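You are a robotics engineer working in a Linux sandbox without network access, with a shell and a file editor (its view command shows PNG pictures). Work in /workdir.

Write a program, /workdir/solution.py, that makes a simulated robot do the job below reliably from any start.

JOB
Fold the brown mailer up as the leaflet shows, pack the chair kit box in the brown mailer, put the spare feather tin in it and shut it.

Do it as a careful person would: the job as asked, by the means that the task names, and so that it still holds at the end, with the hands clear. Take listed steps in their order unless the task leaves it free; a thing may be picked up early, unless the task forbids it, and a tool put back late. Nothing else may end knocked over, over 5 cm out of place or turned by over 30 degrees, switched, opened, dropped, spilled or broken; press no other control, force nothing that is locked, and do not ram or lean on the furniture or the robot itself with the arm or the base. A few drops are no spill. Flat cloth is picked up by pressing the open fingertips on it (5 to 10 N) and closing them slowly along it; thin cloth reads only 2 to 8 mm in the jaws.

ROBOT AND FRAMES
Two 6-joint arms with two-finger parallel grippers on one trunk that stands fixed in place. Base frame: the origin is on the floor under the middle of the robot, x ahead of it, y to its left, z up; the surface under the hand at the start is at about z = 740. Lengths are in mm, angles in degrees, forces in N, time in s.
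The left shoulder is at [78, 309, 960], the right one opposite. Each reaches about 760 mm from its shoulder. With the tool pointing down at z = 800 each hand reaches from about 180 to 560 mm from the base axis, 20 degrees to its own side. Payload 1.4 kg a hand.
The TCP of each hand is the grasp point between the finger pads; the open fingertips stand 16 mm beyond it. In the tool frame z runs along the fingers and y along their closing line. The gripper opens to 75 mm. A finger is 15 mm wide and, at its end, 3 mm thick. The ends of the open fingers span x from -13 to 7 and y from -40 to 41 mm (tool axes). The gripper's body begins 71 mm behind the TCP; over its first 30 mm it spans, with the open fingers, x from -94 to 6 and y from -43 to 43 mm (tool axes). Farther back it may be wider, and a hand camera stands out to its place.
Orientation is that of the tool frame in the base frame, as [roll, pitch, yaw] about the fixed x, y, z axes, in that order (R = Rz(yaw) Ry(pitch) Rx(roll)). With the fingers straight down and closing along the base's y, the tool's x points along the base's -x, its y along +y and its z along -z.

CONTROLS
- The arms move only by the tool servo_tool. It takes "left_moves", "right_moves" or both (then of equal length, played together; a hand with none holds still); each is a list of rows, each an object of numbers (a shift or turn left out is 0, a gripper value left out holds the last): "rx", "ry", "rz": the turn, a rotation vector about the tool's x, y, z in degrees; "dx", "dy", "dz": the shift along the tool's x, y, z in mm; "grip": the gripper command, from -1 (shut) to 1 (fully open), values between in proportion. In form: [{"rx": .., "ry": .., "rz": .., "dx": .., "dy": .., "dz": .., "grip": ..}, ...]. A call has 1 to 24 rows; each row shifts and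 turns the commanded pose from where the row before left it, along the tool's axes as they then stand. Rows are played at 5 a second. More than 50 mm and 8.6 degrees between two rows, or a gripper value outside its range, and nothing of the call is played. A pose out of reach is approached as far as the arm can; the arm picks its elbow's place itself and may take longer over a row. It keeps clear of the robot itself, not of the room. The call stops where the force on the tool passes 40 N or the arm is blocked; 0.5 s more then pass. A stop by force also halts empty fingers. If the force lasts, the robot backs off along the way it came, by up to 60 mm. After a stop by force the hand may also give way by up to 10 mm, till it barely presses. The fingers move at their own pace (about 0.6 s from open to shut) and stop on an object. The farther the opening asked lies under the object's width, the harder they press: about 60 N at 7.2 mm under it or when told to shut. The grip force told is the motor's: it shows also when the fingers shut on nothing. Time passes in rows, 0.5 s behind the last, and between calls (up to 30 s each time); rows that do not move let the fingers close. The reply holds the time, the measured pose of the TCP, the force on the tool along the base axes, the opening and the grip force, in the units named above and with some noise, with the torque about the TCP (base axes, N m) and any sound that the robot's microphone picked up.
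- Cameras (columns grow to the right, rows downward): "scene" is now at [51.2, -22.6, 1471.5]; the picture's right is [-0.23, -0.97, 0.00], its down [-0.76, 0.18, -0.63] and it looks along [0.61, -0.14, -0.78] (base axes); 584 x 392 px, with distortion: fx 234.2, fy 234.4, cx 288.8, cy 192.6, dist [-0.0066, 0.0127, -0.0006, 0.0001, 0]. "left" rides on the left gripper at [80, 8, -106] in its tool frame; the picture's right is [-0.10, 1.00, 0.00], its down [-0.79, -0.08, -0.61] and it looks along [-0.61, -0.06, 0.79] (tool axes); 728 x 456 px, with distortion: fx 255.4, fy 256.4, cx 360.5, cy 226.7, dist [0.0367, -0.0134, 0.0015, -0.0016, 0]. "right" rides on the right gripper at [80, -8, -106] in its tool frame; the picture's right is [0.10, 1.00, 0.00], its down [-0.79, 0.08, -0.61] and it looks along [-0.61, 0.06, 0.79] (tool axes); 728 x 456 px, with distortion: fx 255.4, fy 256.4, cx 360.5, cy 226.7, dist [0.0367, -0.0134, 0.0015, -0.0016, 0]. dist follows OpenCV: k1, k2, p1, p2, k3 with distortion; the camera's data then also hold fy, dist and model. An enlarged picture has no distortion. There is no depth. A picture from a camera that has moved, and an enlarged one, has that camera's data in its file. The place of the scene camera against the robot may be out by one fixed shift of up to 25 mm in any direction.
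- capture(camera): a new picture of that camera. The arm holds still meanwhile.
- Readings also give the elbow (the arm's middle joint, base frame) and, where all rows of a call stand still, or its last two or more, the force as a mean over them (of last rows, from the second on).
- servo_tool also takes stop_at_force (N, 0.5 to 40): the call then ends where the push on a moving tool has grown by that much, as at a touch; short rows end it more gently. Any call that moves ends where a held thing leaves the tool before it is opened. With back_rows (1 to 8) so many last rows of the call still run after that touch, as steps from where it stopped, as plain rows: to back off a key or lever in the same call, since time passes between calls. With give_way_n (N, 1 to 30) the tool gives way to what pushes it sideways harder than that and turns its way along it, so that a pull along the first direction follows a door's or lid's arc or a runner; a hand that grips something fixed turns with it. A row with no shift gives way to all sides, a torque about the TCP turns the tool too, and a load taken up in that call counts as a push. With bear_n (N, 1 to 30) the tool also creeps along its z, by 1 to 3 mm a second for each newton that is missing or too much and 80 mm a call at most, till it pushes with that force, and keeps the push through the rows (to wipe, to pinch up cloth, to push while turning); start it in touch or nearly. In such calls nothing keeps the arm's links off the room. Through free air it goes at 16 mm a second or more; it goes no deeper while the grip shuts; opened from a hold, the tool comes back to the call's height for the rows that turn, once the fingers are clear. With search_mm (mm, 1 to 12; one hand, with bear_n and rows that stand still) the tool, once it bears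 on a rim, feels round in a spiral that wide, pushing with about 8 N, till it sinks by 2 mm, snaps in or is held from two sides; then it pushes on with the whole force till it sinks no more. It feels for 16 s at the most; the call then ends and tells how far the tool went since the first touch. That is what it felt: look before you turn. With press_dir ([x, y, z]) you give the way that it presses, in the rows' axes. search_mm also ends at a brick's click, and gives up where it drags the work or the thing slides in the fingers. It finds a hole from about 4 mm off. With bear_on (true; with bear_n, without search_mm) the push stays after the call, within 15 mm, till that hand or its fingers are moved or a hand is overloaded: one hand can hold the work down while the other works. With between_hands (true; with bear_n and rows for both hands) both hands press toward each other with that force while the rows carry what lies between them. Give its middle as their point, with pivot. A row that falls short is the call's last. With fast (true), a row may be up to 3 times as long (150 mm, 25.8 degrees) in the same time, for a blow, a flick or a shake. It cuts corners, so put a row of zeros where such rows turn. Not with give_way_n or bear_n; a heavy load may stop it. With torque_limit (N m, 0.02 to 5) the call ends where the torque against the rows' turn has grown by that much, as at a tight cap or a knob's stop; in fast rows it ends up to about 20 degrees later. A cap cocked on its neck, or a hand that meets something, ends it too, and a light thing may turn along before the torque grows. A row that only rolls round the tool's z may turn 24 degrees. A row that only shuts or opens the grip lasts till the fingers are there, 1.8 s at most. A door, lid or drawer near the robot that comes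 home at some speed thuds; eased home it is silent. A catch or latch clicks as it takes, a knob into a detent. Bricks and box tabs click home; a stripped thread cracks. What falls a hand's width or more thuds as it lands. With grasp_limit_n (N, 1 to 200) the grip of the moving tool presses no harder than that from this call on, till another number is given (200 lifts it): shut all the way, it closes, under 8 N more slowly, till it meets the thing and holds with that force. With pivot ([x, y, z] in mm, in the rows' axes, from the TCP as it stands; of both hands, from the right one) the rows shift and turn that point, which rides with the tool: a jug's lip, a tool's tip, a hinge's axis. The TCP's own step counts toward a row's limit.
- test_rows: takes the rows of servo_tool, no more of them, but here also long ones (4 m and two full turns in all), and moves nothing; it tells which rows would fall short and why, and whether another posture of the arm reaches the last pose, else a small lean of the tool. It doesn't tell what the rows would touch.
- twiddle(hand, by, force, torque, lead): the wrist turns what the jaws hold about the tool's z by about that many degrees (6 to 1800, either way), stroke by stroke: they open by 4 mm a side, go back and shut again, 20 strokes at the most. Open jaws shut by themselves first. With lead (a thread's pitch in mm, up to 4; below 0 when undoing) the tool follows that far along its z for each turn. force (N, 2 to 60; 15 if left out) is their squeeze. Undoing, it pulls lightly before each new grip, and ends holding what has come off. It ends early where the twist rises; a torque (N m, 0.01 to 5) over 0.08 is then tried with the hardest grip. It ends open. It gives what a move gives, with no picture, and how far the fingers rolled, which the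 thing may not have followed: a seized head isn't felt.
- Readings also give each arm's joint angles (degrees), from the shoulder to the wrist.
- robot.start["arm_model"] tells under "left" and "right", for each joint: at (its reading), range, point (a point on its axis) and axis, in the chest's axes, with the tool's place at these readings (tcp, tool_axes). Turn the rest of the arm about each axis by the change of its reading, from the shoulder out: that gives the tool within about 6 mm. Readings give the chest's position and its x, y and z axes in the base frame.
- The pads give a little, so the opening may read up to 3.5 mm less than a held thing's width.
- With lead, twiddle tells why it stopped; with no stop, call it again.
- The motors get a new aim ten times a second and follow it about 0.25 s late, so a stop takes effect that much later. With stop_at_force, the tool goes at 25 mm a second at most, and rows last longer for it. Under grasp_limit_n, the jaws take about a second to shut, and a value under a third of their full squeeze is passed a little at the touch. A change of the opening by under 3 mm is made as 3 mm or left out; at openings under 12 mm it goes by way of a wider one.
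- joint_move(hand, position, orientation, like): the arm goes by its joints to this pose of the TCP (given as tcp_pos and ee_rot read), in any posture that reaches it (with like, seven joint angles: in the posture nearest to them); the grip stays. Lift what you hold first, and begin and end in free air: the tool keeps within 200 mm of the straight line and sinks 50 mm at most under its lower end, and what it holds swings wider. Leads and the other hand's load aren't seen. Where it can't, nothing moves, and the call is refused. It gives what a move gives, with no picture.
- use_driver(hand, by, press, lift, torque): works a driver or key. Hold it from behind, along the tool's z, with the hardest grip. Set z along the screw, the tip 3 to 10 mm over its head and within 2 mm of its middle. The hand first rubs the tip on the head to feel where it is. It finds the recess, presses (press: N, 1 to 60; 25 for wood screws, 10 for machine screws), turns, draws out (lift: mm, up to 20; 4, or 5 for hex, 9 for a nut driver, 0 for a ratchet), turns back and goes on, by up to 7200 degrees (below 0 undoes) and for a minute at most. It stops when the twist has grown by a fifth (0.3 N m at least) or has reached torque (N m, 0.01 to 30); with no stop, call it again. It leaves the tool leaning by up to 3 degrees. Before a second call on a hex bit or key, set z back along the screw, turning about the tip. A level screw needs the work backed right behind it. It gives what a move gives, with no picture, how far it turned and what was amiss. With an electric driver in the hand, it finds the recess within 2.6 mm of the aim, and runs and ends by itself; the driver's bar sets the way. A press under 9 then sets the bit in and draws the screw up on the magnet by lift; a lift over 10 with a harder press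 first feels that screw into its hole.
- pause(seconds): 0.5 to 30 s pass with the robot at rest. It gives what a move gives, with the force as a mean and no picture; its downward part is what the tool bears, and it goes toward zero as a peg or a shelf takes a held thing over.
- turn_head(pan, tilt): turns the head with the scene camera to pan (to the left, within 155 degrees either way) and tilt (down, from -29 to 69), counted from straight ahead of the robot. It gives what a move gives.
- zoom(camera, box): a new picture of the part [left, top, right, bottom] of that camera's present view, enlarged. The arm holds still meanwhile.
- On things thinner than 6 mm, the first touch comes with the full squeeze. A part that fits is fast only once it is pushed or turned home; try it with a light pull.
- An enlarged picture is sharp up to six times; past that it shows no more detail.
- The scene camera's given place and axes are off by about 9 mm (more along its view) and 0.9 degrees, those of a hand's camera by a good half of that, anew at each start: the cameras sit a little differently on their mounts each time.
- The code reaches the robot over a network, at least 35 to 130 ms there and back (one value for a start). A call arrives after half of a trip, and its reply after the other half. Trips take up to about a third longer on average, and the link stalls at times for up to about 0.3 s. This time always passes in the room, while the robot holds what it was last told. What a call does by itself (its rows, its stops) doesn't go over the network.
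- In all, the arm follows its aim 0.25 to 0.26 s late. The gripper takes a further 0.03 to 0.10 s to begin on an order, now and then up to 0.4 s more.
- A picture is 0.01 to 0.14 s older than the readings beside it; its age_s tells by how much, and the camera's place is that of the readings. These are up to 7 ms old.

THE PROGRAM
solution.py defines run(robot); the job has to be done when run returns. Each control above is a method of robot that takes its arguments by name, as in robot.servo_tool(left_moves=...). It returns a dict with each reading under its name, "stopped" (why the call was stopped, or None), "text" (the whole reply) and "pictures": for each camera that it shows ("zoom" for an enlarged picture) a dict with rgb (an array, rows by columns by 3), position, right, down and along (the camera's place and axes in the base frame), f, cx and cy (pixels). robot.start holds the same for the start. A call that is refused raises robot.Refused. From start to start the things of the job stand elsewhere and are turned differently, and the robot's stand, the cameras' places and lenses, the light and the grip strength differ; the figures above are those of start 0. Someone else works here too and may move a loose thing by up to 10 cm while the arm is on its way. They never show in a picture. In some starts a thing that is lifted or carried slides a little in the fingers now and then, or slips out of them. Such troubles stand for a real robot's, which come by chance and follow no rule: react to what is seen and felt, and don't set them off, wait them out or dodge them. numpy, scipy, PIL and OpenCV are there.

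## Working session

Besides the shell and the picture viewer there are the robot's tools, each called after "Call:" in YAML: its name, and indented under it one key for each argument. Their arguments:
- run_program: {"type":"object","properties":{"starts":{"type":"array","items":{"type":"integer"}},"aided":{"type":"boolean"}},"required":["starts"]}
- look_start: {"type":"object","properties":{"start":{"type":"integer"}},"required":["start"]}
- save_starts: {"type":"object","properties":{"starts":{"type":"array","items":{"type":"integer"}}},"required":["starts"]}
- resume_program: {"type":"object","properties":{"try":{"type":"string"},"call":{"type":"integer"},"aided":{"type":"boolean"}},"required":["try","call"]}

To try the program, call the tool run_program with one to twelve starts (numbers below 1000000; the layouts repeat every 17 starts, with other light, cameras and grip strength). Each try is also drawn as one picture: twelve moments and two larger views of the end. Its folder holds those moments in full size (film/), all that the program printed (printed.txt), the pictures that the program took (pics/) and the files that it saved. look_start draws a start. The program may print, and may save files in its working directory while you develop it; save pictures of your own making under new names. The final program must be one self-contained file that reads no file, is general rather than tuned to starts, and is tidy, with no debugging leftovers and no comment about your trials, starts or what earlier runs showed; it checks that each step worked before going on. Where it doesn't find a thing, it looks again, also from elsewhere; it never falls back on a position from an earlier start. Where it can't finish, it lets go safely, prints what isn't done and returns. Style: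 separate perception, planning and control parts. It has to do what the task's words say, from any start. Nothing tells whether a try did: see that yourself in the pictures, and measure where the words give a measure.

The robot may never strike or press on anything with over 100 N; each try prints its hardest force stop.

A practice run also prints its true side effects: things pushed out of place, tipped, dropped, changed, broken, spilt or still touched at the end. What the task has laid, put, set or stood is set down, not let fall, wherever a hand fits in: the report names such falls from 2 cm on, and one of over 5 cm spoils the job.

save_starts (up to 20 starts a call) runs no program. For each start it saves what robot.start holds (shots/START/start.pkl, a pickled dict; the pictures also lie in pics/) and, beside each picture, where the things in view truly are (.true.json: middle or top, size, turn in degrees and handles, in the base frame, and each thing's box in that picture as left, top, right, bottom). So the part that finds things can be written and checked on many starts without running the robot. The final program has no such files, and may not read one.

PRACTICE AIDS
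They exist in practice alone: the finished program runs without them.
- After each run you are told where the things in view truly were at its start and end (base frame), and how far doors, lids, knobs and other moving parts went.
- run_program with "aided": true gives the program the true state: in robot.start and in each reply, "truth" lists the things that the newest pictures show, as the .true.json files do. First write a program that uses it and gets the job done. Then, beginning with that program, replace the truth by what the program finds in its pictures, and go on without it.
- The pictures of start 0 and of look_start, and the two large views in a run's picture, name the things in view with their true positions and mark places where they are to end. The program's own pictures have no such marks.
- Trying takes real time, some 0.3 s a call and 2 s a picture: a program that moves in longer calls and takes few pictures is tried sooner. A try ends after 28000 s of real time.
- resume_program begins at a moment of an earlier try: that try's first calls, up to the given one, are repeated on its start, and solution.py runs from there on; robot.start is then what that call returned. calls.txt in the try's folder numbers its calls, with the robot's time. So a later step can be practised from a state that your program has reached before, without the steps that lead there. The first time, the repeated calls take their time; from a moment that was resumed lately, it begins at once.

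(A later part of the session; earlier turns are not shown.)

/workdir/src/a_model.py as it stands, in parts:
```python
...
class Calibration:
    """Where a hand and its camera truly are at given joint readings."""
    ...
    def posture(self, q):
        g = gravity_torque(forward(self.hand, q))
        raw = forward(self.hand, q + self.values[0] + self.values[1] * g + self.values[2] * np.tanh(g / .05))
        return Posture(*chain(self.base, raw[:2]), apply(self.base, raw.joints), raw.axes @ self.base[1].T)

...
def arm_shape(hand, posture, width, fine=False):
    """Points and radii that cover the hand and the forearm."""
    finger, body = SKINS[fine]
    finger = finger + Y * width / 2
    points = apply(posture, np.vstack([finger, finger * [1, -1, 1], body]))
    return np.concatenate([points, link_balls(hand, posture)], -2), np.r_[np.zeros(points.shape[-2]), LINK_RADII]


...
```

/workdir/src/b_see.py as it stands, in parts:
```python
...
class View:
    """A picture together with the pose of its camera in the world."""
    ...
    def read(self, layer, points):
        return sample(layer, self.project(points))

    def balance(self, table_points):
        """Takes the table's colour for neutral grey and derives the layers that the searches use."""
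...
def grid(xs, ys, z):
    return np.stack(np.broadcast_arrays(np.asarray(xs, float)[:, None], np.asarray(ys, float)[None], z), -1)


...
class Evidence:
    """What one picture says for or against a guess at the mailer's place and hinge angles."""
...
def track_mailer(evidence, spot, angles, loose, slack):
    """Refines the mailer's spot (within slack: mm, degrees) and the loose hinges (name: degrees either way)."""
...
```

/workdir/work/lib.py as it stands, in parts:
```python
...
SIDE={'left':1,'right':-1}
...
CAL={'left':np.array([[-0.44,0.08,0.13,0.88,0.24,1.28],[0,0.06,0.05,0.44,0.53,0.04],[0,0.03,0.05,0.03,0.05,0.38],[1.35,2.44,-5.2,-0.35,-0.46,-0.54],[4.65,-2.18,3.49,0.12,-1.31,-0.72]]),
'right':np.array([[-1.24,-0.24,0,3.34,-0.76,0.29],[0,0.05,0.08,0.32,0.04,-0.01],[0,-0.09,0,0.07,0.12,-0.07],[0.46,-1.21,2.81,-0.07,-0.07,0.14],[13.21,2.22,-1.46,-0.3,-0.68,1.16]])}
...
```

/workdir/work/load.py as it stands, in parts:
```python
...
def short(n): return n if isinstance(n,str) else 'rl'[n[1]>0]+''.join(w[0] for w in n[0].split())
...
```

View /workdir/work/m1.png

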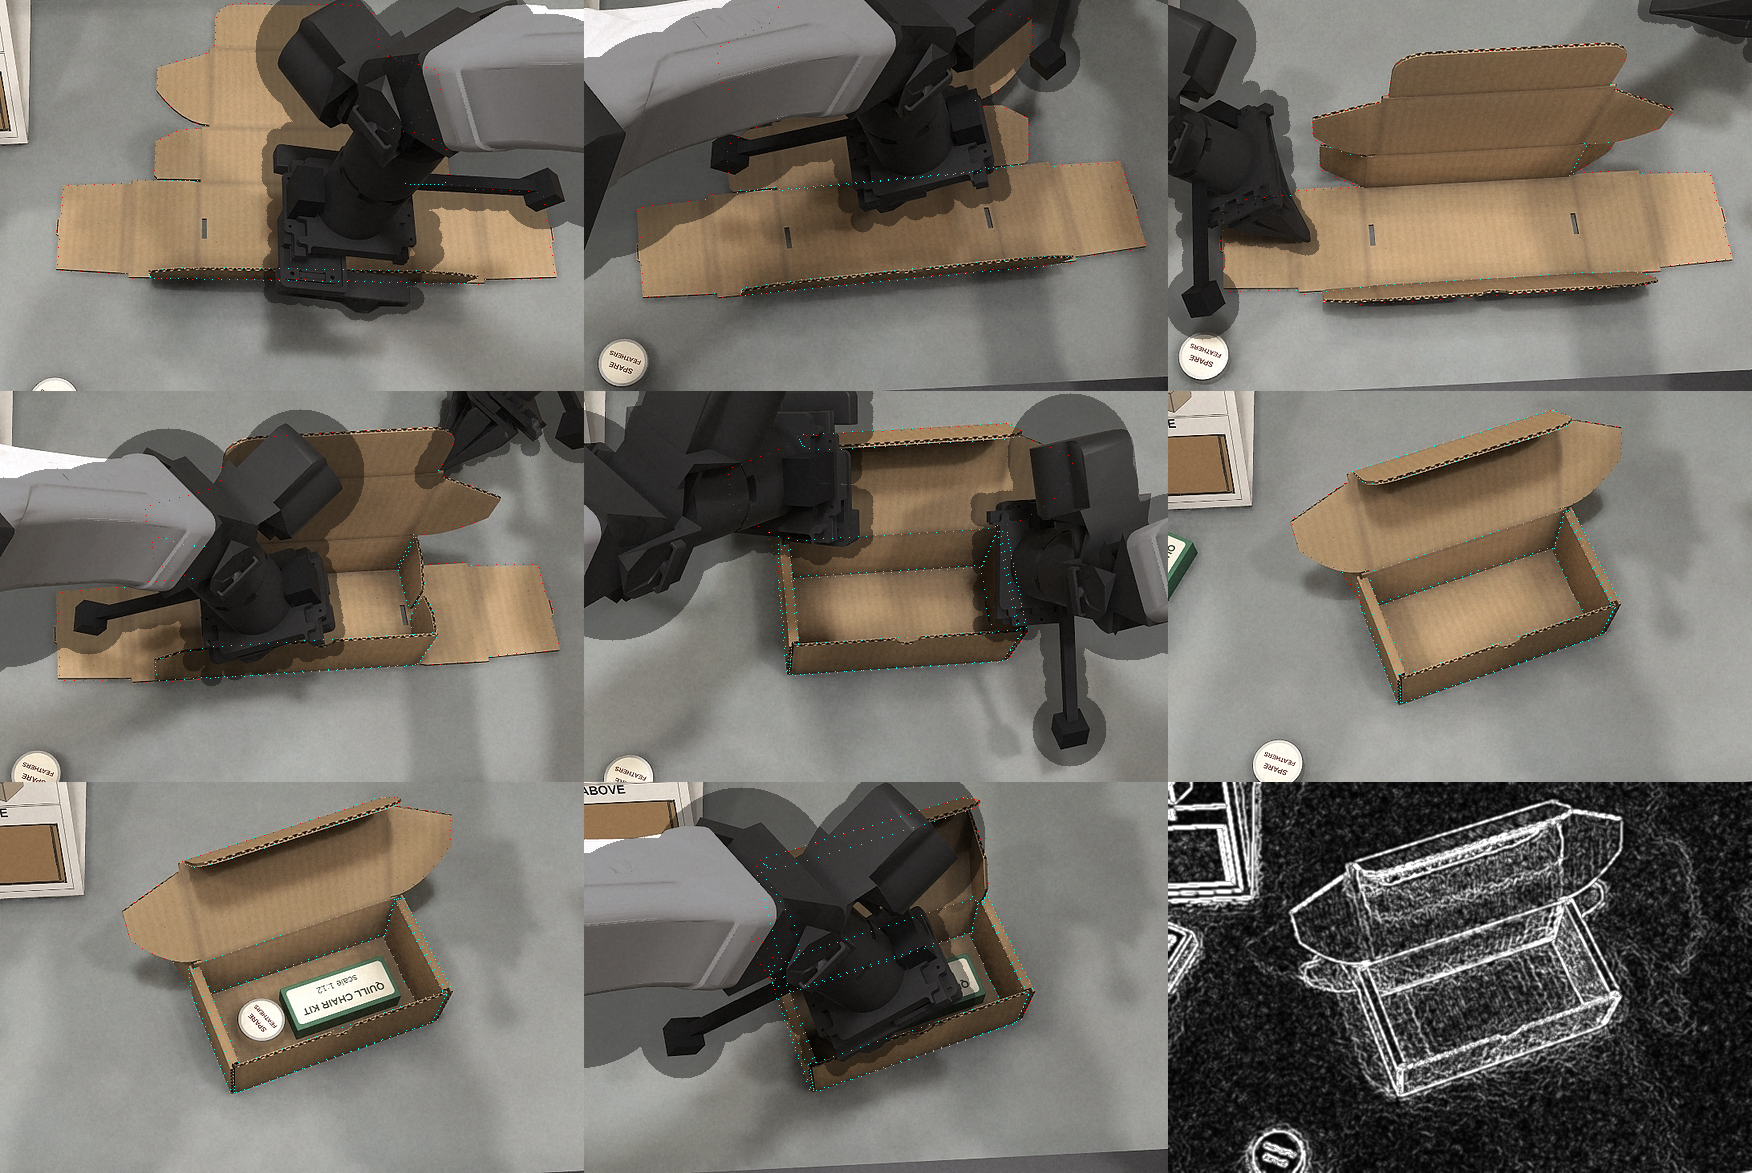

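```bash
cd /workdir/work; cat > t.py <<'E'
exec(open('load.py').read())
import lib
S=pickle.load(open('set5.pkl','rb'));C={h:Calibration(h,lib.CAL[h]) for h in SIDE};pose=pickle.load(open('pose5.pkl','rb'))
def ev(e,pose):
    arms=[arm_shape(h,C[h].posture(np.array(e['r'][h+'_joint angles'])[[0,1,3,4,5,6]]),e['r'][h+'_width'],True) for h in SIDE]
    return Evidence(View(e['pic'],pose).balance(grid(e['spot'][0]+np.arange(-150,300,8),e['spot'][1]+np.arange(-300,300,8),740)),arms)
rng=np.random.default_rng(0)
for e in S:
    if e['id'].split()[-1] not in('later','end','back','held','open','off','s','put','swap','packed','moved'): continue
    t=time.time();k=ev(e,pose);A=e['angles']
    loose={n:15 for n in A if abs(A[n])>2 and not(isinstance(n,tuple) and A.get(('inner',n[1]),0)>60 and n[0]!='wing')}
    if all(A.get(('inner',s),0)>60 for s in(1,-1)): loose['front']=loose['back']=5
    g={n:A[n]+rng.uniform(-.6,.6)*loose.get(n,0) for n in A};s0=e['spot']+rng.uniform(-1,1,3)*[12,12,3]
    s,a,f=track_mailer([k],s0,g,loose,(20,5))
    print('%-13s %.1fs f%4.0f'%(e['id'],time.time()-t,f),s-e['spot'],' '.join('%s%+.0f'%(short(n)[:3],a[n]-A[n]) for n in loose))
E
time timeout 400 python3 t.py 2>&1 | tail -60
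```

```text
042/14 later  0.6s f 106 [ 1.2  0.3 -0.4] fro+0
047/18 end    0.5s f 145 [ 0.1 -0.2  0. ] fro-0
049/8 held    0.5s f 188 [0.  0.6 0.5] fro-0
049/11 back   0.5s f 188 [-0.1  0.2  0.6] fro-1
052/4 held    0.8s f 143 [ 1.3 -0.2  0.4] bac-2 fro-1 lid+2 rw-2
052/7 back    0.7s f 158 [-0.4 -0.3  0.2] bac+1 fro+0 rw+15
052/12 back   0.7s f 125 [2.2 0.1 0.2] bac+2 fro-7 rw-1
065/5 held    1.0s f 140 [ 0.9 -1.2 -0.1] bac+2 fro+1 lbe+1 rbe+6 lid-4 rw-5
065/6 back    0.8s f 204 [ 0.5 -0.3 -0.4] bac+0 fro-0 lbe-0 rbe-0 rw-0
071/1 held    0.8s f 203 [ 1.  -0.3 -0.5] bac+0 fro-1 lbe+3 rbe-0 rw-1
071/3 moved   0.8s f 154 [-0.3 -0.5 -0.5] bac-0 fro-1 lbe+0 rbe-2 rw+2
072/1 held    0.9s f 190 [-0.5 -0.1 -0.1] bac-0 fro-18 lbe-2 rbe+0 rw+2
072/4 back    0.9s f 183 [ 0.6  0.4 -0.6] bac-0 fro-15 lbe+4 rbe-1 rfe+6 rw+1
072/7 back    0.9s f 165 [0.1 0.3 0.2] bac+1 fro-1 lbe+6 rbe-1 rfe-0 rw-0
072/9 back    0.9s f 157 [-0.7  0.1 -0.2] bac-0 fro-14 lbe-2 rbe+1 rfe+5 rw+1
075/1 held    0.8s f 105 [-0.4  1.3 -0.1] bac+0 fro-1 lbe+5 rw-2
075/8 open    0.9s f  88 [-0.6  0.5  0.1] bac+0 fro-1 lbe+1 rw+2
076/1 held    0.8s f  92 [-0.   0.1  0. ] bac+0 fro-1 lbe-3 rw-9
076/7 open    0.8s f  78 [-0.   1.4 -0.4] bac-0 fro-1 lbe+2 rw+2
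077/1 held    0.8s f  79 [ 0.2  1.2 -0.6] bac-0 fro-2 lbe-4 rw-2
077/15 open   0.7s f  70 [ 0.1 -0.1  0.5] bac+0 fro-1 rw+6
080/6 open    1.0s f 101 [ 1.  -0.4  0.2] bac-3 fro-1 lid+19 rw+2 tuc+8
080/7 off     1.0s f 117 [ 1.7 -0.1  0.5] bac-0 fro-2 lid+3 rw-7 tuc-3
085/1 s       1.0s f 119 [ 0.7 -0.1  0.5] bac-0 fro-2 lid+2 rw+1 tuc-2
085/2 s       1.0s f 227 [-0.8  0.2  0.3] bac+0 fro-1 lid-0 rw+2 tuc-2
085/4 put     1.1s f 106 [-0.8 -0.   0.3] bac-0 fro-0 lid-18 rw+3 tuc+2
089/1 s       1.0s f 105 [-0.3 -0.1  0.3] bac+0 fro+0 lid-24 rw-9 tuc+8
089/3 put     1.1s f 111 [-0.4  0.  -0.4] bac+2 fro-1 lid+0 rw-9 tuc+2
089/4 packed  1.1s f 229 [-0.1  0.3 -0.2] bac+1 fro-1 lid-2 rw+2 tuc+1
089/11 back   1.2s f 180 [ 1.  -0.6  0.4] bac+0 fro-0 lid-1 lw+1 rw+9 tuc+0
089/12 swap   1.2s f  86 [-0.3  0.9  0.9] bac-4 fro-0 lid+1 lw+2 rw+0 tuc+0
089/18 back   1.2s f 112 [-0.6 -0.1  0.8] bac-1 fro+0 lid-1 lw+7 rw+4 tuc+3
089/19 end    1.2s f 214 [-1.1  0.1 -0.3] bac-2 fro-0 lid+2 lw+0 rw+3 tuc+0
090/1 s       1.1s f 174 [ 0.7 -0.8  0.3] bac+1 fro-0 lid-2 lw+1 rw-2 tuc+1
090/2 swap    1.1s f  69 [ 9.1  3.9 -0.1] bac+2 fro-8 lid+5 lw+7 rw-6 tuc-7
090/8 back    1.1s f 117 [-1.9 -1.   0.7] bac+1 fro+2 lid+2 lw-8 rw-1 tuc+4
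090/9 end     1.2s f  82 [-0.4 -0.3  0.2] bac-1 fro-2 lid-5 lw+6 rw-8 tuc-1
091/1 s       1.2s f  85 [0.  0.5 0.1] bac-4 fro-1 lid+8 lw+6 rw-1 tuc+7
091/2 end     1.2s f  85 [-0.3  0.2  0.2] bac+1 fro-12 lid+3 lw-1 rw+2 tuc+1
091/10 off    1.1s f  42 [-0.7 -0.5  0.3] bac+6 fro+0 lid-3 lw-6 rw+5 tuc+2
real	0m38.042s
user	0m38.148s
sys	0m0.818s
```

```bash
cd /workdir; cat work/base.py | sed -n 30,100p; cat work/fast.py | sed -n 1,146p
```

```text
    d=np.hypot(r,zz); L1=264; L2=np.hypot(245,60)
    if d>L1+L2-1: return None
    e=np.degrees(np.arccos((L1*L1+L2*L2-d*d)/(2*L1*L2))); b=np.degrees(np.arccos((L1*L1+d*d-L2*L2)/(2*L1*d)))
    q2=np.degrees(np.arctan2(r,zz))-b; q3=180-e+np.degrees(np.arctan2(60,245)); q4=th-q2-(q3-90)
    q4=(q4+180)%360-180
    R5=R1@rot(Y,th)@rot(Z,yaw); M=R5.T@R@np.array([[0,0,1],[0,1,0],[-1,0,0.]]).T
    q6=-s*np.degrees(np.arctan2(M[2,1],M[1,1]))
    return np.array([-s*a,q2,q3,q4,90+s*yaw,q6])
def margin(h,p,R):
    q=ik(h,p,R)
    return -99 if q is None else min((q-LIM[:,0]).min(),(LIM[:,1]-q).min())
def joints(r,h): return np.array(r[h+'_joint angles'])[[0,1,3,4,5,6]]
def pose(r,h): return np.array(r[h+'_tcp_pos']),rpy(r[h+'_ee_rot'])
def interp(a,b,step=30,turn=7,n=None):
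    v=rvec(a[1].T@b[1])
    n=n or max(1,int(np.ceil(max(np.linalg.norm(b[0]-a[0])/step,np.linalg.norm(v)/turn))))
    return [(a[0]+(b[0]-a[0])*k/n,a[1]@Rot.from_rotvec(np.radians(v)*k/n).as_matrix()) for k in range(1,n+1)]
def rows(a,path,grip=None):
    out=[]
    for b in path:
        d=a[1].T@(b[0]-a[0]); v=rvec(a[1].T@b[1])
        r=dict(zip(['dx','dy','dz','rx','ry','rz'],map(float,np.r_[d,v])))
        if grip is not None: r['grip']=grip
        out.append(r); a=b
    return out
def project(pic,P):
    Q=(np.atleast_2d(P)-pic['position'])@np.array([pic['right'],pic['down'],pic['along']]).T
    x,y=Q[:,0]/Q[:,2],Q[:,1]/Q[:,2]
    k1,k2,p1,p2,k3=pic.get('dist',[0]*5); r2=x*x+y*y; s=1+k1*r2+k2*r2*r2+k3*r2**3
    return np.c_[pic['cx']+pic['f']*(x*s+2*p1*x*y+p2*(r2+2*x*x)),pic['cy']+pic.get('fy',pic['f'])*(y*s+p1*(r2+2*y*y)+2*p2*x*y)]
def euler(R): return Rot.from_matrix(R).as_euler('xyz',degrees=True).tolist()
STD={h+'_'+k for h in SIDE for k in ['tcp_pos','ee_rot','force','ft_torque','width','gripper_force','joint angles','elbow','mean force']}|{'time_s','chest position','chest axes','head pan, tilt'}
class Bot:
    def __init__(s,robot):
        s.robot=robot; s.r=robot.start
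        if 'left_tcp_pos' not in s.r: s.r=robot.pause(seconds=.5)
        s.cmd={h:pose(s.r,h) for h in SIDE}; s.log=[]; s.trace=[]
    def play(s,paths,grip={},**kw):
        n=max(len(p) for p in paths.values())
        for i in range(0,n,24):
            args={}
            for h,p in paths.items():
                p=(list(p)+[p[-1]]*n)[:n][i:i+24]
                args[h+'_moves']=rows(s.cmd[h],p,grip.get(h)); s.cmd[h]=p[-1]
            s.r=s.robot.servo_tool(**args,**kw)
            s.trace.append((dict(s.cmd),{k:v for k,v in s.r.items() if k not in('pictures','truth')}))
            for l in s.r['text'].split('\n'):
                if l.split(':')[0] not in STD and 'stops so far' not in l and 'allow a turn' not in l and not l.startswith('truth'): print('  >>',l[:200])
            if 'out of reach' in s.r['text']: s.save(); raise SystemExit('short')
            if s.r['stopped']:
                for h in paths: s.cmd[h]=pose(s.r,h)
                s.save(); raise SystemExit('STOP')
        return s.r
    def go(s,h,p,R=None,grip=None,step=30,turn=7,**kw):
        R=s.cmd[h][1] if R is None else R
        return s.play({h:interp(s.cmd[h],(np.array(p,float),R),step,turn)},{h:grip},**kw)
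    def gojoint(s,h,p,R,grip=None):
        q0=ik(h,*s.cmd[h]);q1=ik(h,np.array(p,float),R)
        n=1
        while True:
            path=[fk(h,q0+(q1-q0)*k/n) for k in range(n+1)]
            if all(np.linalg.norm(a[0]-b[0])<40 and np.linalg.norm(rvec(a[1].T@b[1]))<8 for a,b in zip(path,path[1:])): break
            n+=1
        return s.play({h:path[1:]},{h:grip})
    def shot(s,cam,box=None,tag=''):
        r=s.robot.capture(camera=cam) if box is None else s.robot.zoom(camera=cam,box=[float(b) for b in box])
        pic=list(r['pictures'].values())[0]
        s.log.append(dict(cam=cam,tag=tag,pic=pic,r={k:v for k,v in s.r.items() if k!='pictures'},truth=r.get('truth')))
        s.truth=r.get('truth')
        return pic
    def save(s): pickle.dump(s.log,open('log.pkl','wb')); pickle.dump(s.trace,open('trace.pkl','wb'))
from lib import *
from scipy.spatial import cKDTree, ConvexHull
from scipy import ndimage as ndi
import warnings;warnings.simplefilter('ignore')
def rect(u0,u1,v0,v1): return [(u0,v0),(u1,v0),(u1,v1),(u0,v1)]
def both(P): return P+[(u,-v) for u,v in P[::-1]]
POLY={'base':(rect(-51.5,51.5,-103.3,103.3),None,None,None),
 'fw':(rect(-116.4,-51.5,-100,100),'base',(-51.5,0,1.5),Y),'bw':(rect(51.5,116.5,-100,100),'base',(51.5,0,1.5),-Y),
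 'l':(rect(116.5,216.3,-92.3,92.3),'bw',(116.5,0,1.5),-Y),
 'tf':(both([(216.3,87.2),(251.8,87.2),(268.5,80.4),(275.3,63.9)]),'l',(216.3,0,1.5),-Y)}
for n,s in (('l',1),('r',-1)):
    m=lambda P:[(u,s*v) for u,v in P];ear=[(54.9,100),(114.5,100),(113,121.7),(98.3,146.8),(59.1,146.8),(54.9,141)]
    POLY[n+'fe']=(m([(-u,v) for u,v in ear]),'fw',(0,100*s,1.5),s*X);POLY[n+'be']=(m(ear),'bw',(0,100*s,1.5),s*X)
    POLY[n+'ow']=(m(rect(-52.8,52.8,103.3,168.4)),'base',(0,103.3*s,1.5),s*X)
    POLY[n+'wt']=(m(rect(-48.5,48.5,168.4,175.2)),n+'ow',(0,168.4*s,1.5),s*X)
    POLY[n+'iw']=(m([(-48.5,175.2),(48.5,175.2),(45.7,237.2),(10,237.2),(8.2,240.5),(-8.2,240.5),(-10,237.2),(-45.7,237.2)]),n+'wt',(0,175.2*s,1.5),s*X)
    POLY[n+'wg']=(m([(120.4,92.3),(120.4,100),(124.7,110.6),(130.4,119.5),(137.6,128.1),(147.8,137.4),(161.7,147.7),(190.1,147.7),(209.4,92.3)]),'l',(0,92.3*s,1.5),s*X)
NAMES=list(POLY)
def _sdf(P):
    im=np.ones((600,520),np.uint8);cv2.fillPoly(im,[np.round((np.array(P)+[180,300])*16).astype(np.int32)],0,shift=4);return ndi.distance_transform_edt(im).astype(np.float32)
SDF=np.array([_sdf(POLY[n][0]) for n in NAMES])
def frames(ang):
    F={}
    for n,(P,par,c,ax) in POLY.items():
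        if par is None: F[n]=(np.zeros(3),np.eye(3));continue
        t,R=F[par];Q=rot(ax,ang.get(n,0));c=np.array(c,float);F[n]=(t+R@(c-Q@c),R@Q)
    return F
def on(F,n,p): return F[n][0]+F[n][1]@np.array(p,float)
def stack(F): return np.array([F[n][0] for n in NAMES]),np.array([F[n][1] for n in NAMES])
def gaps(S,P):
    Q=(P[None]-S[0][:,None])@S[1]
    i=np.clip(Q[...,1]+300.5,0,599).astype(int);j=np.clip(Q[...,0]+180.5,0,519).astype(int)
    return np.hypot(SDF[np.arange(len(NAMES))[:,None],i,j],Q[...,2]-1.5)-1.5
def surf(V,step):
    V=np.array(V,float);out=[]
    for s in ConvexHull(V).simplices:
        a,b,c=V[s];n=int(max(np.linalg.norm(b-a),np.linalg.norm(c-a),np.linalg.norm(c-b))/step)+1
        i,j=np.mgrid[:n+1,:n+1];m=i+j<=n
        out.append(a+np.outer(i[m]/n,b-a)+np.outer(j[m]/n,c-a))
    P=np.vstack(out);return np.vstack([V,P[np.unique(np.round(P/step),axis=0,return_index=True)[1]]])
def box(x,y,z): return [(a,b,c) for a in x for b in y for c in z]
SEC=[(16,-5,2.5),(-11,-26,7),(-32,-46,15),(-43,-66,19),(-49,-93,22),(-65,-93,25)]
FING=np.vstack([surf([(x,y,z) for z,x0,t in (a,b) for x in (x0,6) for y in (0,t)],st) for a,b,st in zip(SEC,SEC[1:],(4,6,9,11,11))])
BODY=surf(box((-94,6),(-43,43),(-65,-101)),11)
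CAM={h:np.vstack([np.linspace([0,0,-121],[70,8*SIDE[h],-121],7),[[86,8*SIDE[h],-121]]]) for h in SIDE}
def shape(h,q,w):
    """points (base frame), radii, labels"""
    p,R,P,A=fk(h,q,True);a5=A[4]*SIDE[h]
    L=np.vstack([FING+[0,w/2,0],FING*[1,-1,1]-[0,w/2,0],BODY,CAM[h]])
    S=np.vstack([np.linspace(P[4]+35*a5,P[4]+80*a5,4),np.linspace(P[3]-18*A[3],P[3]+18*A[3],3),np.linspace(P[4]-10*R[:,2],P[4]+60*R[:,2],4),np.linspace(P[2],P[3],10)])
    return np.vstack([L@R.T+p,S]),np.r_[np.zeros(len(L)-8),[9]*7,21,[35]*4,[39]*3,[36]*4,[38]*10]
LAB={h:np.array(['f+']*len(FING)+['f-']*len(FING)+['body']*len(BODY)+['cam']*len(CAM[h])+['j5']*4+['j4']*3+['j6']*4+['fore']*10) for h in SIDE}
def bodygap(W,r):
    W,r=W[:-10],np.maximum(r[:-10]-6,0);q=np.c_[W[:,0]-162,np.abs(W[:,1])-431,np.abs(W[:,2]-824)-32]
    d=np.linalg.norm(np.maximum(q,0),axis=1)+np.minimum(q.max(1),0)
    c=np.hypot(np.hypot(W[:,0]-35,np.abs(W[:,1])-300),np.maximum(np.abs(W[:,2]-921)-71,0))-80
    return (np.minimum(d,c)-r).min()-4
def place(h,M,tip,R,w=0,pt=TIP):
    Rb=M[1]@R;q=ik(h,M[0]+M[1]@np.array(tip,float)-Rb@pt,Rb)
    if q is None or np.isnan(q).any(): return None
    W,r=shape(h,q,w);return q,W,(W-M[0])@M[1],r
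def other(h,M,tip,R,w=0,pt=TIP):
    q,W,P,r=place(h,M,tip,R,w,pt);return cKDTree(P[r==0]),P[r>0],r[r>0]
def othergap(O,P,r): return min((O[0].query(P[::2],distance_upper_bound=90)[0]-r[::2]).min(),(np.linalg.norm(P[::2,None]-O[1],axis=2)-r[::2,None]-O[2]).min())
def show(h,M,tip,R,ang,w=0,pt=TIP,O=None,lim=6):
    s=place(h,M,tip,R,w,pt)
    if s is None: return 'unreachable'
    q,W,P,r=s;o=['r%.0f b%.0f'%(min((q-LIM[:,0]).min(),(LIM[:,1]-q).min()),bodygap(W,r))];G=gaps(stack(frames(ang)),P)-r
    for n,g in zip(NAMES+['table'],list(G)+[P[:,2]-r]):
        for l in ('f+','f-','body','cam','j5','j4','j6','fore'):
            k=np.where(LAB[h]==l)[0];i=k[g[k].argmin()]
            if g[i]<lim:o.append('%s/%s %.0f'%(n,l,g[i])+('@%.0f'%(-(P[i]-tip)@R[:,2]) if l[1] in '+-' else ''))
    if O is not None:o.append('other %.0f'%othergap(O,P,r))
    return ' '.join(o)
def score(h,M,tip,R,S,touch,w=0,pt=TIP,O=None,cap=12):
    s=place(h,M,tip,R,w,pt)
    if s is None: return -60
    q,W,P,r=s;m=min((q-LIM[:,0]).min(),(LIM[:,1]-q).min(),(q[2]-LIM[2,0]) and 150-q[2]+8)
    if m<0: return -30+m/5
    b=bodygap(W,r)
    if b<-10: return -20+b/5
    G=np.vstack([gaps(S,P)-r,P[:,2]-r]);far=np.linalg.norm(P-tip,axis=1)
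    t=[m*1.5,b]
    for n,g in zip(NAMES+['table'],G):
        if n in touch: k=far>12;t.append((g[k]/np.minimum(far[k],60)*60).min())
        else: t.append(g.min())
    if O is not None:t.append(othergap(O,P,r)-10)
    t=np.minimum(t,cap);return t.min()+.05*(t-cap).sum()
def unturn(R):
    z=R[:,2];tl=np.degrees(np.arccos(-z[2]));az=np.degrees(np.arctan2(z[1],z[0]));Q=tool(az,tl).T@R
    return int(round(az)),int(round(tl)),int(round(np.degrees(np.arctan2(Q[1,0],Q[0,0]))))
def optimise(fs,n=500,pen=.04,seed=0,maxtilt=85):
    rng=np.random.default_rng(seed);C=[]
    while len(C)<n*6 and len(C)<20000:
        C.append(tool(rng.uniform(-180,180),np.degrees(np.arccos(rng.uniform(cosd(maxtilt),1))),rng.uniform(-180,180)))
    C=np.array(C)
    for it in range(3):
        Sc=np.array([[f(R) for R in C] for f in fs]);keep=np.unique(np.argsort(-Sc,1)[:,:250]);C,Sc=C[keep],Sc[:,keep]
        D=np.degrees(np.arccos(np.clip((np.einsum('aij,bij->ab',C,C)-1)/2,-1,1)));D=pen*D+(D/25)**2*.5
        V=Sc[0];bk=[]
        for s in Sc[1:]: T=V[:,None]-D;bk.append(T.argmax(0));V=T.max(0)+s
        i=[V.argmax()]
        for b in bk[::-1]:i.append(b[i[-1]])
        best=C[i[::-1]];sc=Sc[np.arange(len(fs)),i[::-1]]
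        C=np.array(list(best)+[Rot.from_rotvec(np.radians(rng.normal(size=3)*(10,4,0)[it])).as_matrix()@best[rng.integers(len(best))] for k in range(n)])
    return best,sc
def angs(B):
    o={}
    for t in B.truth:
        n=''.join(w[0] for w in t['name'].replace('brown mailer','').split())
        if 'now' in t:o[{'llw':'lwg','rlw':'rwg'}.get(n,n)]=t['now']
    return o
def tq(h,q):
    x=CAL[h];g=grav(h,q);return q+x[0]+x[1]*g+x[2]*np.tanh(g/.05)
def travel(B,h,p,R,w=0,need=14,ang=None):
    B.known=dict(getattr(B,'known',{}),**angs(B));S=stack(frames(ang or B.known));o='left' if h=='right' else 'right';t=B.tip(o)
    O=other(o,B.M,t[0],t[1],B.r[o+'_width'],B.pt[o])
    qa=ik(h,*B.cmd[h]);C=B.tocmd(h,(np.array(p,float),R));qb=ik(h,*C);rng=np.random.default_rng(0);wm=max(w,B.r[h+'_width'])
    x=CAL[h][4];Rb=Rot.from_rotvec(np.radians(x[3:])).as_matrix();c=np.array([333,-86,743.])
    def f(q):
        b=bodygap(*shape(h,q,wm));W,r=shape(h,tq(h,q),wm);P=((W-c)@Rb.T+c+x[:3]-B.M[0])@B.M[1]
        return min((gaps(S,P)-r).min(),(P[:,2]-r).min(),othergap(O,P,r)-15,b+need-4)
    da,db=f(qa),f(qb)
    def ok(a,b):
        n=int(np.abs(a-b).max()/3)+2
        for k in rng.permutation(n-1)+1:
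            q=a+(b-a)*k/n
            if f(q)<min(need,da-2+np.abs(q-qa).max()*.3,db-2+np.abs(q-qb).max()*.3):return False
        return True
    via=[]
    if not ok(qa,qb):
        A,Bq=[],[]
        for i in range(900):
            v=np.clip(qa+(qb-qa)*rng.random()+rng.normal(size=6)*(5+i/16),LIM[:,0]+3,LIM[:,1]-3)
            if f(v)<need: continue
            a,b=ok(qa,v),ok(v,qb)
            if a and b: via=[v];break
            if a: A.append(v);via=next(([v,u] for u in Bq[-6:] if ok(v,u)),[])
            if b: Bq.append(v);via=next(([u,v] for u in A[-6:] if ok(u,v)),[])
            if via: break
        else: B.save();raise SystemExit('no path %.0f %.0f'%(da,db))
    for q in via+[qb]:B.gojoint(h,*fk(h,q),grip=gval(w))
def tipoff(R,m): return 2.5*abs(R[:,1]@m)+5.5*abs(R[:,0]@m)
def pushpt(ang,n,p,R,face=-1):
    """tip against the outer (face=-1) or inner (+1) face of panel n at blank point p"""
    F=frames(ang);m=-face*F[n][1][:,2];return on(F,n,(p[0],p[1],1.5))-m*(1.5+tipoff(R,m)),m
```

```bash
cd /workdir/runs; for n in 040 042 047 049 052 065 071 072 075 076 077 080 085 089 090 091; do d=$(ls -d ${n}_* | head -1); echo "=== $d"; awk '/^def run\(/{p=1} p' $d/solution.py | cut -c1-420; done
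```

```text
=== 040_start5
def run(robot):
    B=Bot2(robot,M5);h='right';R=tool(0,0,0)
    B.jm(h,[0,0,30],R,grip=1)
    for W,d in ((5,[60,-20,0]),(12,[30,-60,0])):
        d=np.array(d);truthM(B,cam=h);B.mv(h,[[0,0,10]]);dz=depth(B,h,[0,0,3],R,W);B.mv(h,[[0,0,3-dz]],step=5);B.rep(h)
        B.mv(h,[d+[0,0,3-dz]],step=10);B.rep(h);B.shot(h);B.ang(W)
        t=B.tip(h)[0];B.mv(h,[t*[1,1,0]+3*Z,t+20*Z]);B.rep(h)
    truthM(B,cam=h)
    B.mv(h,[[-66,-195,30]],grip=-1)
    B.mv(h,[[-66,-195,8]]);B.mv(h,[[-66,-195,-3]],step=4);B.rep(h)
    for u in (-40,-20,0):
        B.mv(h,[[u,-195,-3]],step=8);B.rep(h);B.shot(h);B.ang(u)
    B.mv(h,[[-15,-195,0],[-15,-195,40]]);truthM(B,cam=h)
    B.save()
=== 042_start5
def run(robot):
    B=Bot2(robot,M5);B.restore('040');h='right';truthM(B,cam=h)
    crack(B,h,[-116.4,-35,0],X,tool(90,0,0),[22,42]);truthM(B,cam=h)
    R=rot(Y,-10)@tool(90,20,0);B.pt[h]=TIP;v=-45;c=[-51.5,v,1.5]
    B.mv(h,[([-116,v,70],R)],grip=-1)
    bear(B,'left',[25,70,3],tool(-90,25,0),F=(-2,-3,0));B.rep('left');print(B.r['time_s'])
    B.mv(h,[[-117,v,40],[-116,v,12]]);B.rep('left');B.shot(h);B.ang()
    for A in ([22,26,32,40,50],[60,70,80,90],[100,110,120,130],[140,150,160,170],[180,190,200]):
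        sweep(B,h,c,-X,R,A,lap=16);B.rep(h);B.shot(h);B.ang(A[-1])
    B.look('down');B.rep('left')
    B.mv(h,[[-5,v,30],[-20,v,60],[-50,v,90]],step=15);B.shot(h);B.ang('rel')
    wait(B,h,20);B.look('later')
    B.save()
=== 047_start5
def run(robot):
    B=Bot2(robot,M5);B.restore('042');h='right';truthM(B,cam=h)
    R0=tool(90,10,0);C=[-51.5,-35,0];phi=18
    for k in range(5):
        a=min(42,75-5-65*cosd(phi));w0=min(75,a+65*cosd(phi)+12)
        s=65*sind(phi);b=np.degrees(np.arcsin(min(1,(s+a*sind(45))/65)))
        if phi>55: keys=[[(0,85)],[(25,115)],[(45,135)],[(45,165)]]
        elif b>48: keys=[[(0,round(phi+3)),(45,round(45+b))],[(45,135)],[(45,160)]]
        else: keys=[[(0,round(phi+3))],[(45,round(45+b))]]
        print('pass',phi,a,b)
        phi=fold_over(B,h,C,X,R0,a,w0,keys);updM(B);B.save()
        if phi>84:break
    B.look('end');B.save()
=== 049_start5
def run(robot):
    B=Bot2(robot,M5);B.restore('047');h='right';truthM(B,cam=h)
    fold_over(B,h,[-51.5,-35,0],X,tool(90,10,0),44,75,[[(0,85),(22,112),(32,135)],[(32,162)]],under=8);updM(B)
    B.pt[h]=TIP;Rr=tool(62,64,90)
    B.mv(h,[[0,-180,120]],grip=-1,grasp_limit_n=200);B.jm(h,[125,-185,70],Rr);B.mv(h,[[130,-175,22]])
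    L='left';Rl=tool(-90,20);u=-51.5-45*cosd(ang(B,'front wall'))
    B.jm(L,[u,65,130],Rl,grip=gval(55));B.mv(L,[[u,45,32]]);wait(B,L,5,-1,grasp_limit_n=40);B.rep(L,'clamp')
    Q=rot(Y,-20);c=np.array([-51.5,0,0]);B.mv(L,[(c+Q@([u,45,32]-c)+50*Z,Q@Rl)],step=12,turn=4);B.look('lifted')
    B.mv(h,[[168,-100,14]],step=15);B.look('rod')
    B.mv(L,[([u,45,32],Rl)],step=12,turn=4);wait(B,L,3,gval(55));B.mv(L,[[u,60,110]]);B.look('set')
    hold(B,L,[0,15,3],tool(-90,30),W=20);B.rep(L,'hold');B.look('held');B.save()
    for grp in ([(14,120,-95,62,66,1.5),(25,122,-85,66,72,2),(40,125,-80,70,76,2)],[(55,125,-75,72,76,2),(70,125,-72,72,72,2),(86,125,-70,72,68,2)]):
        B.play({h:fposes(B,h,[(lidpt(a,r,v),tool(az,tl,90),F*lidn(a)) for a,r,v,az,tl,F in grp],12)});B.rep(h);B.look(grp[-1][0])
    B.mv(h,[lidpt(60,125,-75),lidpt(35,125,-80)]);B.look('back');B.save()
=== 052_start5
def run(robot):
    B=Bot2(robot,M5);B.restore('049');h='right';B.M=(np.array([389,-132,740.]),rot(Z,-4));L='left';Rl=tool(-90,20);u=-62.9
    B.mv(h,[[150,-230,60]])
    B.mv(L,[[u,45,50]]);B.M=(np.array([342,-140,740.]),rot(Z,0));B.mv(L,[([u,45,50],Rl)],step=15)
    Q=rot(X,-17)@rot(Y,-12);c=np.array([-51.5,45,0]);B.mv(L,[(c+Q@([u,45,32]-c)+70*Z+8*X,Q@Rl)],step=14,turn=4)
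    tip,R,F=rod(*ROD[0]);tip[2]=16;z=unit(R[:,2]*[1,1,0])
    B.mv(h,[(tip-90*z+25*Z,R),tip-70*z]);B.look('lifted');B.mv(h,[tip],step=15);B.look('rod')
    B.mv(L,[([u+6,45,36],Rl)],step=12,turn=4);wait(B,L,3,gval(55));B.mv(L,[[u,60,110]]);B.look('set');updM(B)
    hold(B,L,[-18,20,3],tool(-90,22),W=20);B.rep(L,'hold');B.look('held');updM(B);B.save()
    if ang(B,'back wall')<4: return
    for grp in (ROD[:3],ROD[3:5]):
        B.play({h:fposes(B,h,[rod(*k) for k in grp],14)});B.rep(h);B.look(grp[-1][0])
    B.play({h:fposes(B,h,[rod(*k[:-1],0) for k in ROD[3:1:-1]+[(36,)+ROD[1][1:]]],20)});B.look('back');B.save()
    unhold(B,L,90);B.look('free');updM(B);B.mv(L,[[0,158,100]]);hold(B,L,[0,158,3],tool(-90,24,-90),W=22);B.rep(L,'hold');B.save()
    for grp in (ROD[2:5],ROD[5:8],ROD[8:]):
        B.play({h:fposes(B,h,[rod(*k) for k in grp],14)});B.rep(h);B.look(grp[-1][0])
    B.play({h:fposes(B,h,[rod(*k[:-1],0) for k in ROD[:3:-1]+[(62,)+ROD[3][1:]]],25)});t,R=B.tip(h);B.mv(h,[t-90*R[:,2]]);B.look('back');B.save()
=== 065_start5
def run(robot):
    B=Bot2(robot,M5);B.restore('052');h='right';L='left';B.M=(np.array([340,-144,740.]),rot(Z,1))
    def key(a,r,F):
        R=tool(88,36,90);p,m=pushpt(dict(bw=a),'bw',(51.5+r,-55),R);return p,R,F*m
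    for k in((150,78,4),(158,68,6),(166,62,8),(172,60,11)):
        B.play({h:fposes(B,h,[key(*k)],8)});B.rep(h);B.look(k[0]);B.save()
    wait(B,h,10);B.look('held')
    B.play({h:fposes(B,h,[key(160,66,0),key(140,85,0)]+[rod(*k[:-1],0) for k in ROD[7:3:-1]+[(72,)+ROD[3][1:]]],25)});t,R=B.tip(h);B.mv(h,[t-90*R[:,2]]);B.look('back');B.save()
    robot.pause(seconds=10);B.look('10s')
=== 071_start5
def run(robot):
    B=Bot2(robot,M5);B.restore('065');h='right';L='left';B.M=(np.array([339,-145,740.]),rot(Z,1));B.look('held')
    unhold(B,L,90);Rl=tool(-90,26);B.pt[L]=TIP;travel(B,L,[-66,62,85],Rl,70);B.mv(L,[[-66,62,30]],step=14);playg(B,L,B.path(L,[[-52,62,32]],3),[gval(w) for w in np.linspace(60,20,9)]);wait(B,L,5,-1,grasp_limit_n=40);B.rep(L,'clamp');B.look('clamped')
    p=np.array([-51.5,62,32.]);B.mv(L,[p+[32,0,0]],step=8);B.look('moved');p=p+[32,0,0];W=B.M[0]+B.M[1]@p;Rl=B.M[1]@Rl;updM(B);p=B.M[1].T@(W-B.M[0]);Rl=B.M[1].T@Rl;print(p)
    B.play({L:fposes(B,L,[(p,Rl,0*Z),(p-2*Z,Rl,-6*Z)],5)});B.save()
    for n,T in(('rfe',FEAR),('rbe',BEAR)):
        A=angs(B);T=[(A[n]-22,)+T[0][1:]]+T[1:];P=earpath(n,A,T)
        q,R,F=P[0]
        travel(B,h,q-30*R[:,2],R);B.mv(h,[q]);B.look('start');B.save()
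        B.play({h:fposes(B,h,P[1:],10)});B.rep(h);robot.pause(seconds=5);B.look('ear')
        P=earpath(n,A,T,[0]*9)
        B.play({h:fposes(B,h,P[-2:2:-1],15)});t,R=B.tip(h,True);B.mv(h,[t-70*R[:,2]]);B.look('back');B.save()
    A=angs(B);R=tool(110,40,130)
    P=[pushpt(dict(A,bw=a),'bw',(101.5,-88),R) for a in (A['bw']-18,A['bw'],88,98)]
    travel(B,h,P[0][0]-30*R[:,2],R);B.mv(h,[P[0][0]])
    B.play({h:fposes(B,h,[(q,R,2*m) for q,m in P[1:]],6)});B.look('reset')
    B.mv(h,[P[1][0],P[0][0],P[0][0]-50*R[:,2]],step=12);B.look('back');B.save()
    Q=rot(X,-3);c=np.array([0,230,0]);B.mv(L,[(c+Q@(p-c)+2*Z,Q@Rl)],step=5,turn=1);B.look('tipped');B.save()
    R=siderot(-1,58,12);travel(B,h,[-8,-262,24],R);B.mv(h,[[-8,-256,9],[-8,-221,9]],step=9);B.rep(h,'in')
    B.play({L:fposes(B,L,[(p,Rl,0*Z),(p-2*Z,Rl,-6*Z)],4)});B.rep(L);B.look('down');updM(B);B.save()
    roll_side(B,h,-1,SIDEK,15)
    wait(B,h,5,-1,grasp_limit_n=25);B.rep(h);B.look('shut');B.save()
    wait(B,h,4,gval(40));B.look('open');B.save()
=== 072_start5
def run(robot):
    B=Bot2(robot,M5);B.restore('071');h='right';L='left';B.M=(np.array([368,-147,740.]),rot(Z,1));B.look('held')
    p=np.array([-50,63,33.]);Rl=tool(-90,26);B.pt[L]=TIP
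    for n,T in(('rfe',FEAR),('rbe',BEAR)):
        A=angs(B);T=[(A.get(n,0)-22,)+T[0][1:]]+T[1:];P=earpath(n,A,T)
        q,R,F=P[0]
        travel(B,h,q-30*R[:,2],R);B.mv(h,[q]);B.look('start');B.save()
        B.play({h:fposes(B,h,P[1:],10)});B.rep(h);robot.pause(seconds=5);B.look('ear')
        P=earpath(n,A,T,[0]*9)
        B.play({h:fposes(B,h,P[-2:2:-1],15)});t,R=B.tip(h,True);B.mv(h,[t-70*R[:,2]]);B.look('back');B.save()
    A=angs(B);R=tool(110,40,130)
    P=[pushpt(dict(A,bw=a),'bw',(101.5,-88),R) for a in (A['bw']-18,A['bw'],88,98)]
    travel(B,h,P[0][0]-30*R[:,2],R);B.mv(h,[P[0][0]])
    B.play({h:fposes(B,h,[(q,R,2*m) for q,m in P[1:]],6)});B.look('reset')
    B.mv(h,[P[1][0],P[0][0],P[0][0]-50*R[:,2]],step=12);B.look('back');B.save()
    Q=rot(X,-3);c=np.array([0,230,0]);B.mv(L,[(c+Q@(p-c)+2*Z,Q@Rl)],step=5,turn=1);B.look('tipped');B.save()
    R=siderot(-1,58,12);travel(B,h,[-8,-262,24],R);B.mv(h,[[-8,-256,9],[-8,-221,9]],step=9);B.rep(h,'in')
    B.play({L:fposes(B,L,[(p,Rl,0*Z),(p-2*Z,Rl,-6*Z)],4)});B.rep(L);B.look('down');updM(B);B.save()
    roll_side(B,h,-1,SIDEK,15)
    wait(B,h,5,-1,grasp_limit_n=25);B.rep(h);B.look('shut');B.save()
    wait(B,h,4,gval(40));B.look('open');B.save()
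=== 075_start5
def run(robot):
    B=Bot2(robot,M5);h='right';L='left';B.M=(np.array([370,-138,740.]),rot(Z,2));B.look('held')
    R=siderot(-1,2,36)
    path=B.path(h,[([-6,-90,30],siderot(-1,5,34)),([2,-88,14],R)],4)
    playg(B,h,path,[gval(w) for w in np.linspace(26,37,len(path))],grasp_limit_n=60);B.rep(h);B.look('low')
    for w in (26,18,13,9):
        B.mv(h,[([2,-105+w/2,15],siderot(-1,0,36))],grip=gval(w));wait(B,h,2);B.rep(h);B.look('w%d g%.0f'%(w,B.r[h+'_gripper_force']))
    B.save()
    wait(B,h,4,gval(13));B.rep(h);B.look('13')
    wait(B,h,4,gval(25));B.look('open');B.save()
=== 076_start5
def run(robot):
    B=Bot2(robot,M5);B.restore('075');h='right';L='left';B.M=(np.array([371,-136,740.]),rot(Z,2));B.look('held')
    wait(B,h,4,-1,grasp_limit_n=22);B.rep(h);B.look('sq g%.0f'%B.r[h+'_gripper_force'])
    c=np.array([0,-104.8,66.6]);p=np.array([3,-100,15.]);R=siderot(-1,0,36)
    for lam in (5,10,15,20):
        Q=rot(X,-lam);w=9.4+52*sind(lam)
        B.mv(h,[(c+Q@(p+[0,(w-9.4)/2,0]-c),Q@R)],turn=2,grip=gval(w-6));wait(B,h,2);B.rep(h);B.look('%d g%.0f R%s'%(lam,B.r[h+'_gripper_force'],rvec(B.tip(h)[1]@R.T)));B.save()
    B.mv(h,[(p+[0,8,0],R)],grip=gval(45));B.look('open');B.save()
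=== 077_start5
def run(robot):
    B=Bot2(robot,M5);B.restore('076');h='right';L='left';B.M=(np.array([371,-136,740.]),rot(Z,3));B.look('held')
    Rr=siderot(-1,0,34);p=np.array([-6,-100,32.]);B.mv(h,[(p,Rr)]);wait(B,h,5,-1,grasp_limit_n=40);B.rep(h)
    wait(B,L,3,gval(30));t,R=B.tip(L,True);B.mv(L,[t-60*R[:,2]]);B.look('free')
    B.play({h:fposes(B,h,[(p,Rr,0*Z),(p-2*Z,Rr,-6*Z)],5)})
    fold_ear(B,L,'lfe',LFEAR);fold_ear(B,L,'lbe',BEAR)
    Q=rot(X,4);c=np.array([0,-104,0]);B.mv(h,[(c+Q@(p-c)+8*Z,Q@Rr)],step=5,turn=1);B.look('tipped');B.save()
    R=siderot(1,58,12);travel(B,L,[-8,262,24],R);B.mv(L,[[-8,256,9],[-8,221,9]],step=9);B.rep(L,'in')
    B.play({h:fposes(B,h,[(p,Rr,0*Z),(p-2*Z,Rr,-6*Z)],4)});B.rep(h);B.look('down');updM(B);B.save()
    roll_side(B,L,1,SIDEK,15);lock_side(B,L,1)
=== 080_start5
def run(robot):
    B=Bot2(robot,M5);B.restore('077');h='right';L='left';B.M=(np.array([373,-140,740.]),rot(Z,2));B.known=dict(BOX,lbe=-81,rwg=16)
    t,R=B.tip(L,True);B.mv(L,[t-75*R[:,2]]);B.look('up')
    p,R=tuckpose(0,0);travel(B,L,p-60*R[:,2],R,40);B.mv(L,[p],step=15);wait(B,L,4,-1,grasp_limit_n=30);B.rep(L);B.look('clamp');B.save()
    for k in ((-15,20),(-30,45)),((-45,75),(-55,100)),((-60,120),(-62,135)):
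        B.mv(L,[tuckpose(*a) for a in k],step=12,turn=5);B.rep(L);B.rep(h);B.look(str(k[-1]))
    robot.pause(seconds=4)
    B.mv(L,[tuckpose(*a) for a in ((-52,110),(-35,80))],step=12,turn=5);wait(B,L,3,gval(45));B.look('open')
    t,R=B.tip(L,True);B.mv(L,[t-70*R[:,2]]);B.look('off');B.save()
=== 085_start5
def run(robot):
    B=Bot2(robot,M5);B.restore('080');h='right';L='left';B.M=(np.array([376,-141,740.]),rot(Z,1));B.known=dict(BOX,lbe=-81,rwg=16,tf=74,l=-24,bw=87)
    B.look('s');park(B,L);carry(B,h,(362,-84),17)
    drop_wall(B,h);park(B,h);B.look('s');updM(B)
    B.truth=B.truth+[dict(name='chair kit box',centre=[415,236,751],yaw=153)]
    pack(B,L,'chair kit box',(0,-24),46,20)
    B.truth=B.truth+[dict(name='spare feather tin',centre=[224,109,749],yaw=0)]
    pack(B,L,'spare feather tin',(0,56),45,15)
    park(B,L);B.look('packed');updM(B);print([t for t in B.truth if 'kit' in t['name'] or 'tin' in t['name']])
    grab_wall(B,h);B.look('h');updM(B);fold_wing(B,L);grab_wall(B,L);drop_wall(B,h);B.look('swap');updM(B);fold_wing(B,h)
    drop_wall(B,L);park(B,L);B.look('end');B.save()
=== 089_start5
def run(robot):
    B=Bot2(robot,M5);B.restore('085');h='right';L='left';B.M=(np.array([360,-84,740.]),rot(Z,17));B.known=dict(BOX,lbe=-81,rwg=16,tf=74,l=-24,bw=87)
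    B.look('s')
    B.truth=B.truth+[dict(name='spare feather tin',centre=[224,109,749],yaw=0)]
    pack(B,L,'spare feather tin',(0,56),45,15,0)
    park(B,L);B.look('packed');updM(B);print([t for t in B.truth if 'kit' in t['name'] or 'tin' in t['name']])
    grab_wall(B,h);B.look('h');updM(B);fold_wing(B,L);grab_wall(B,L);drop_wall(B,h);B.look('swap');updM(B);fold_wing(B,h)
    drop_wall(B,L);park(B,L);B.look('end');B.save()
=== 090_start5
def run(robot):
    B=Bot2(robot,M5);B.restore('089');h='right';L='left';B.M=(np.array([363,-83,740.]),rot(Z,17));B.known=dict(BOX,lbe=-81,rwg=16,tf=67,l=-24,bw=87,lwg=101)
    B.look('s')
    grab_front(B,L);drop_wall(B,h);B.look('swap');updM(B);fold_wing(B,h);park(B,h)
    drop_front(B,L);B.look('end');updM(B);B.save();shut(B,L)
=== 091_start5
def run(robot):
    B=Bot2(robot,M5);B.restore('090');h='right';L='left';B.M=(np.array([370,-91,740.]),rot(Z,17));B.known=dict(BOX,lbe=-81,rwg=100,tf=67,l=-24,bw=87,lwg=101)
    B.look('s');updM(B)
    grab_front(B,L);carry(B,L,(338,-52),17)
    drop_front(B,L);B.look('end');updM(B);B.save();shut(B,L)
```

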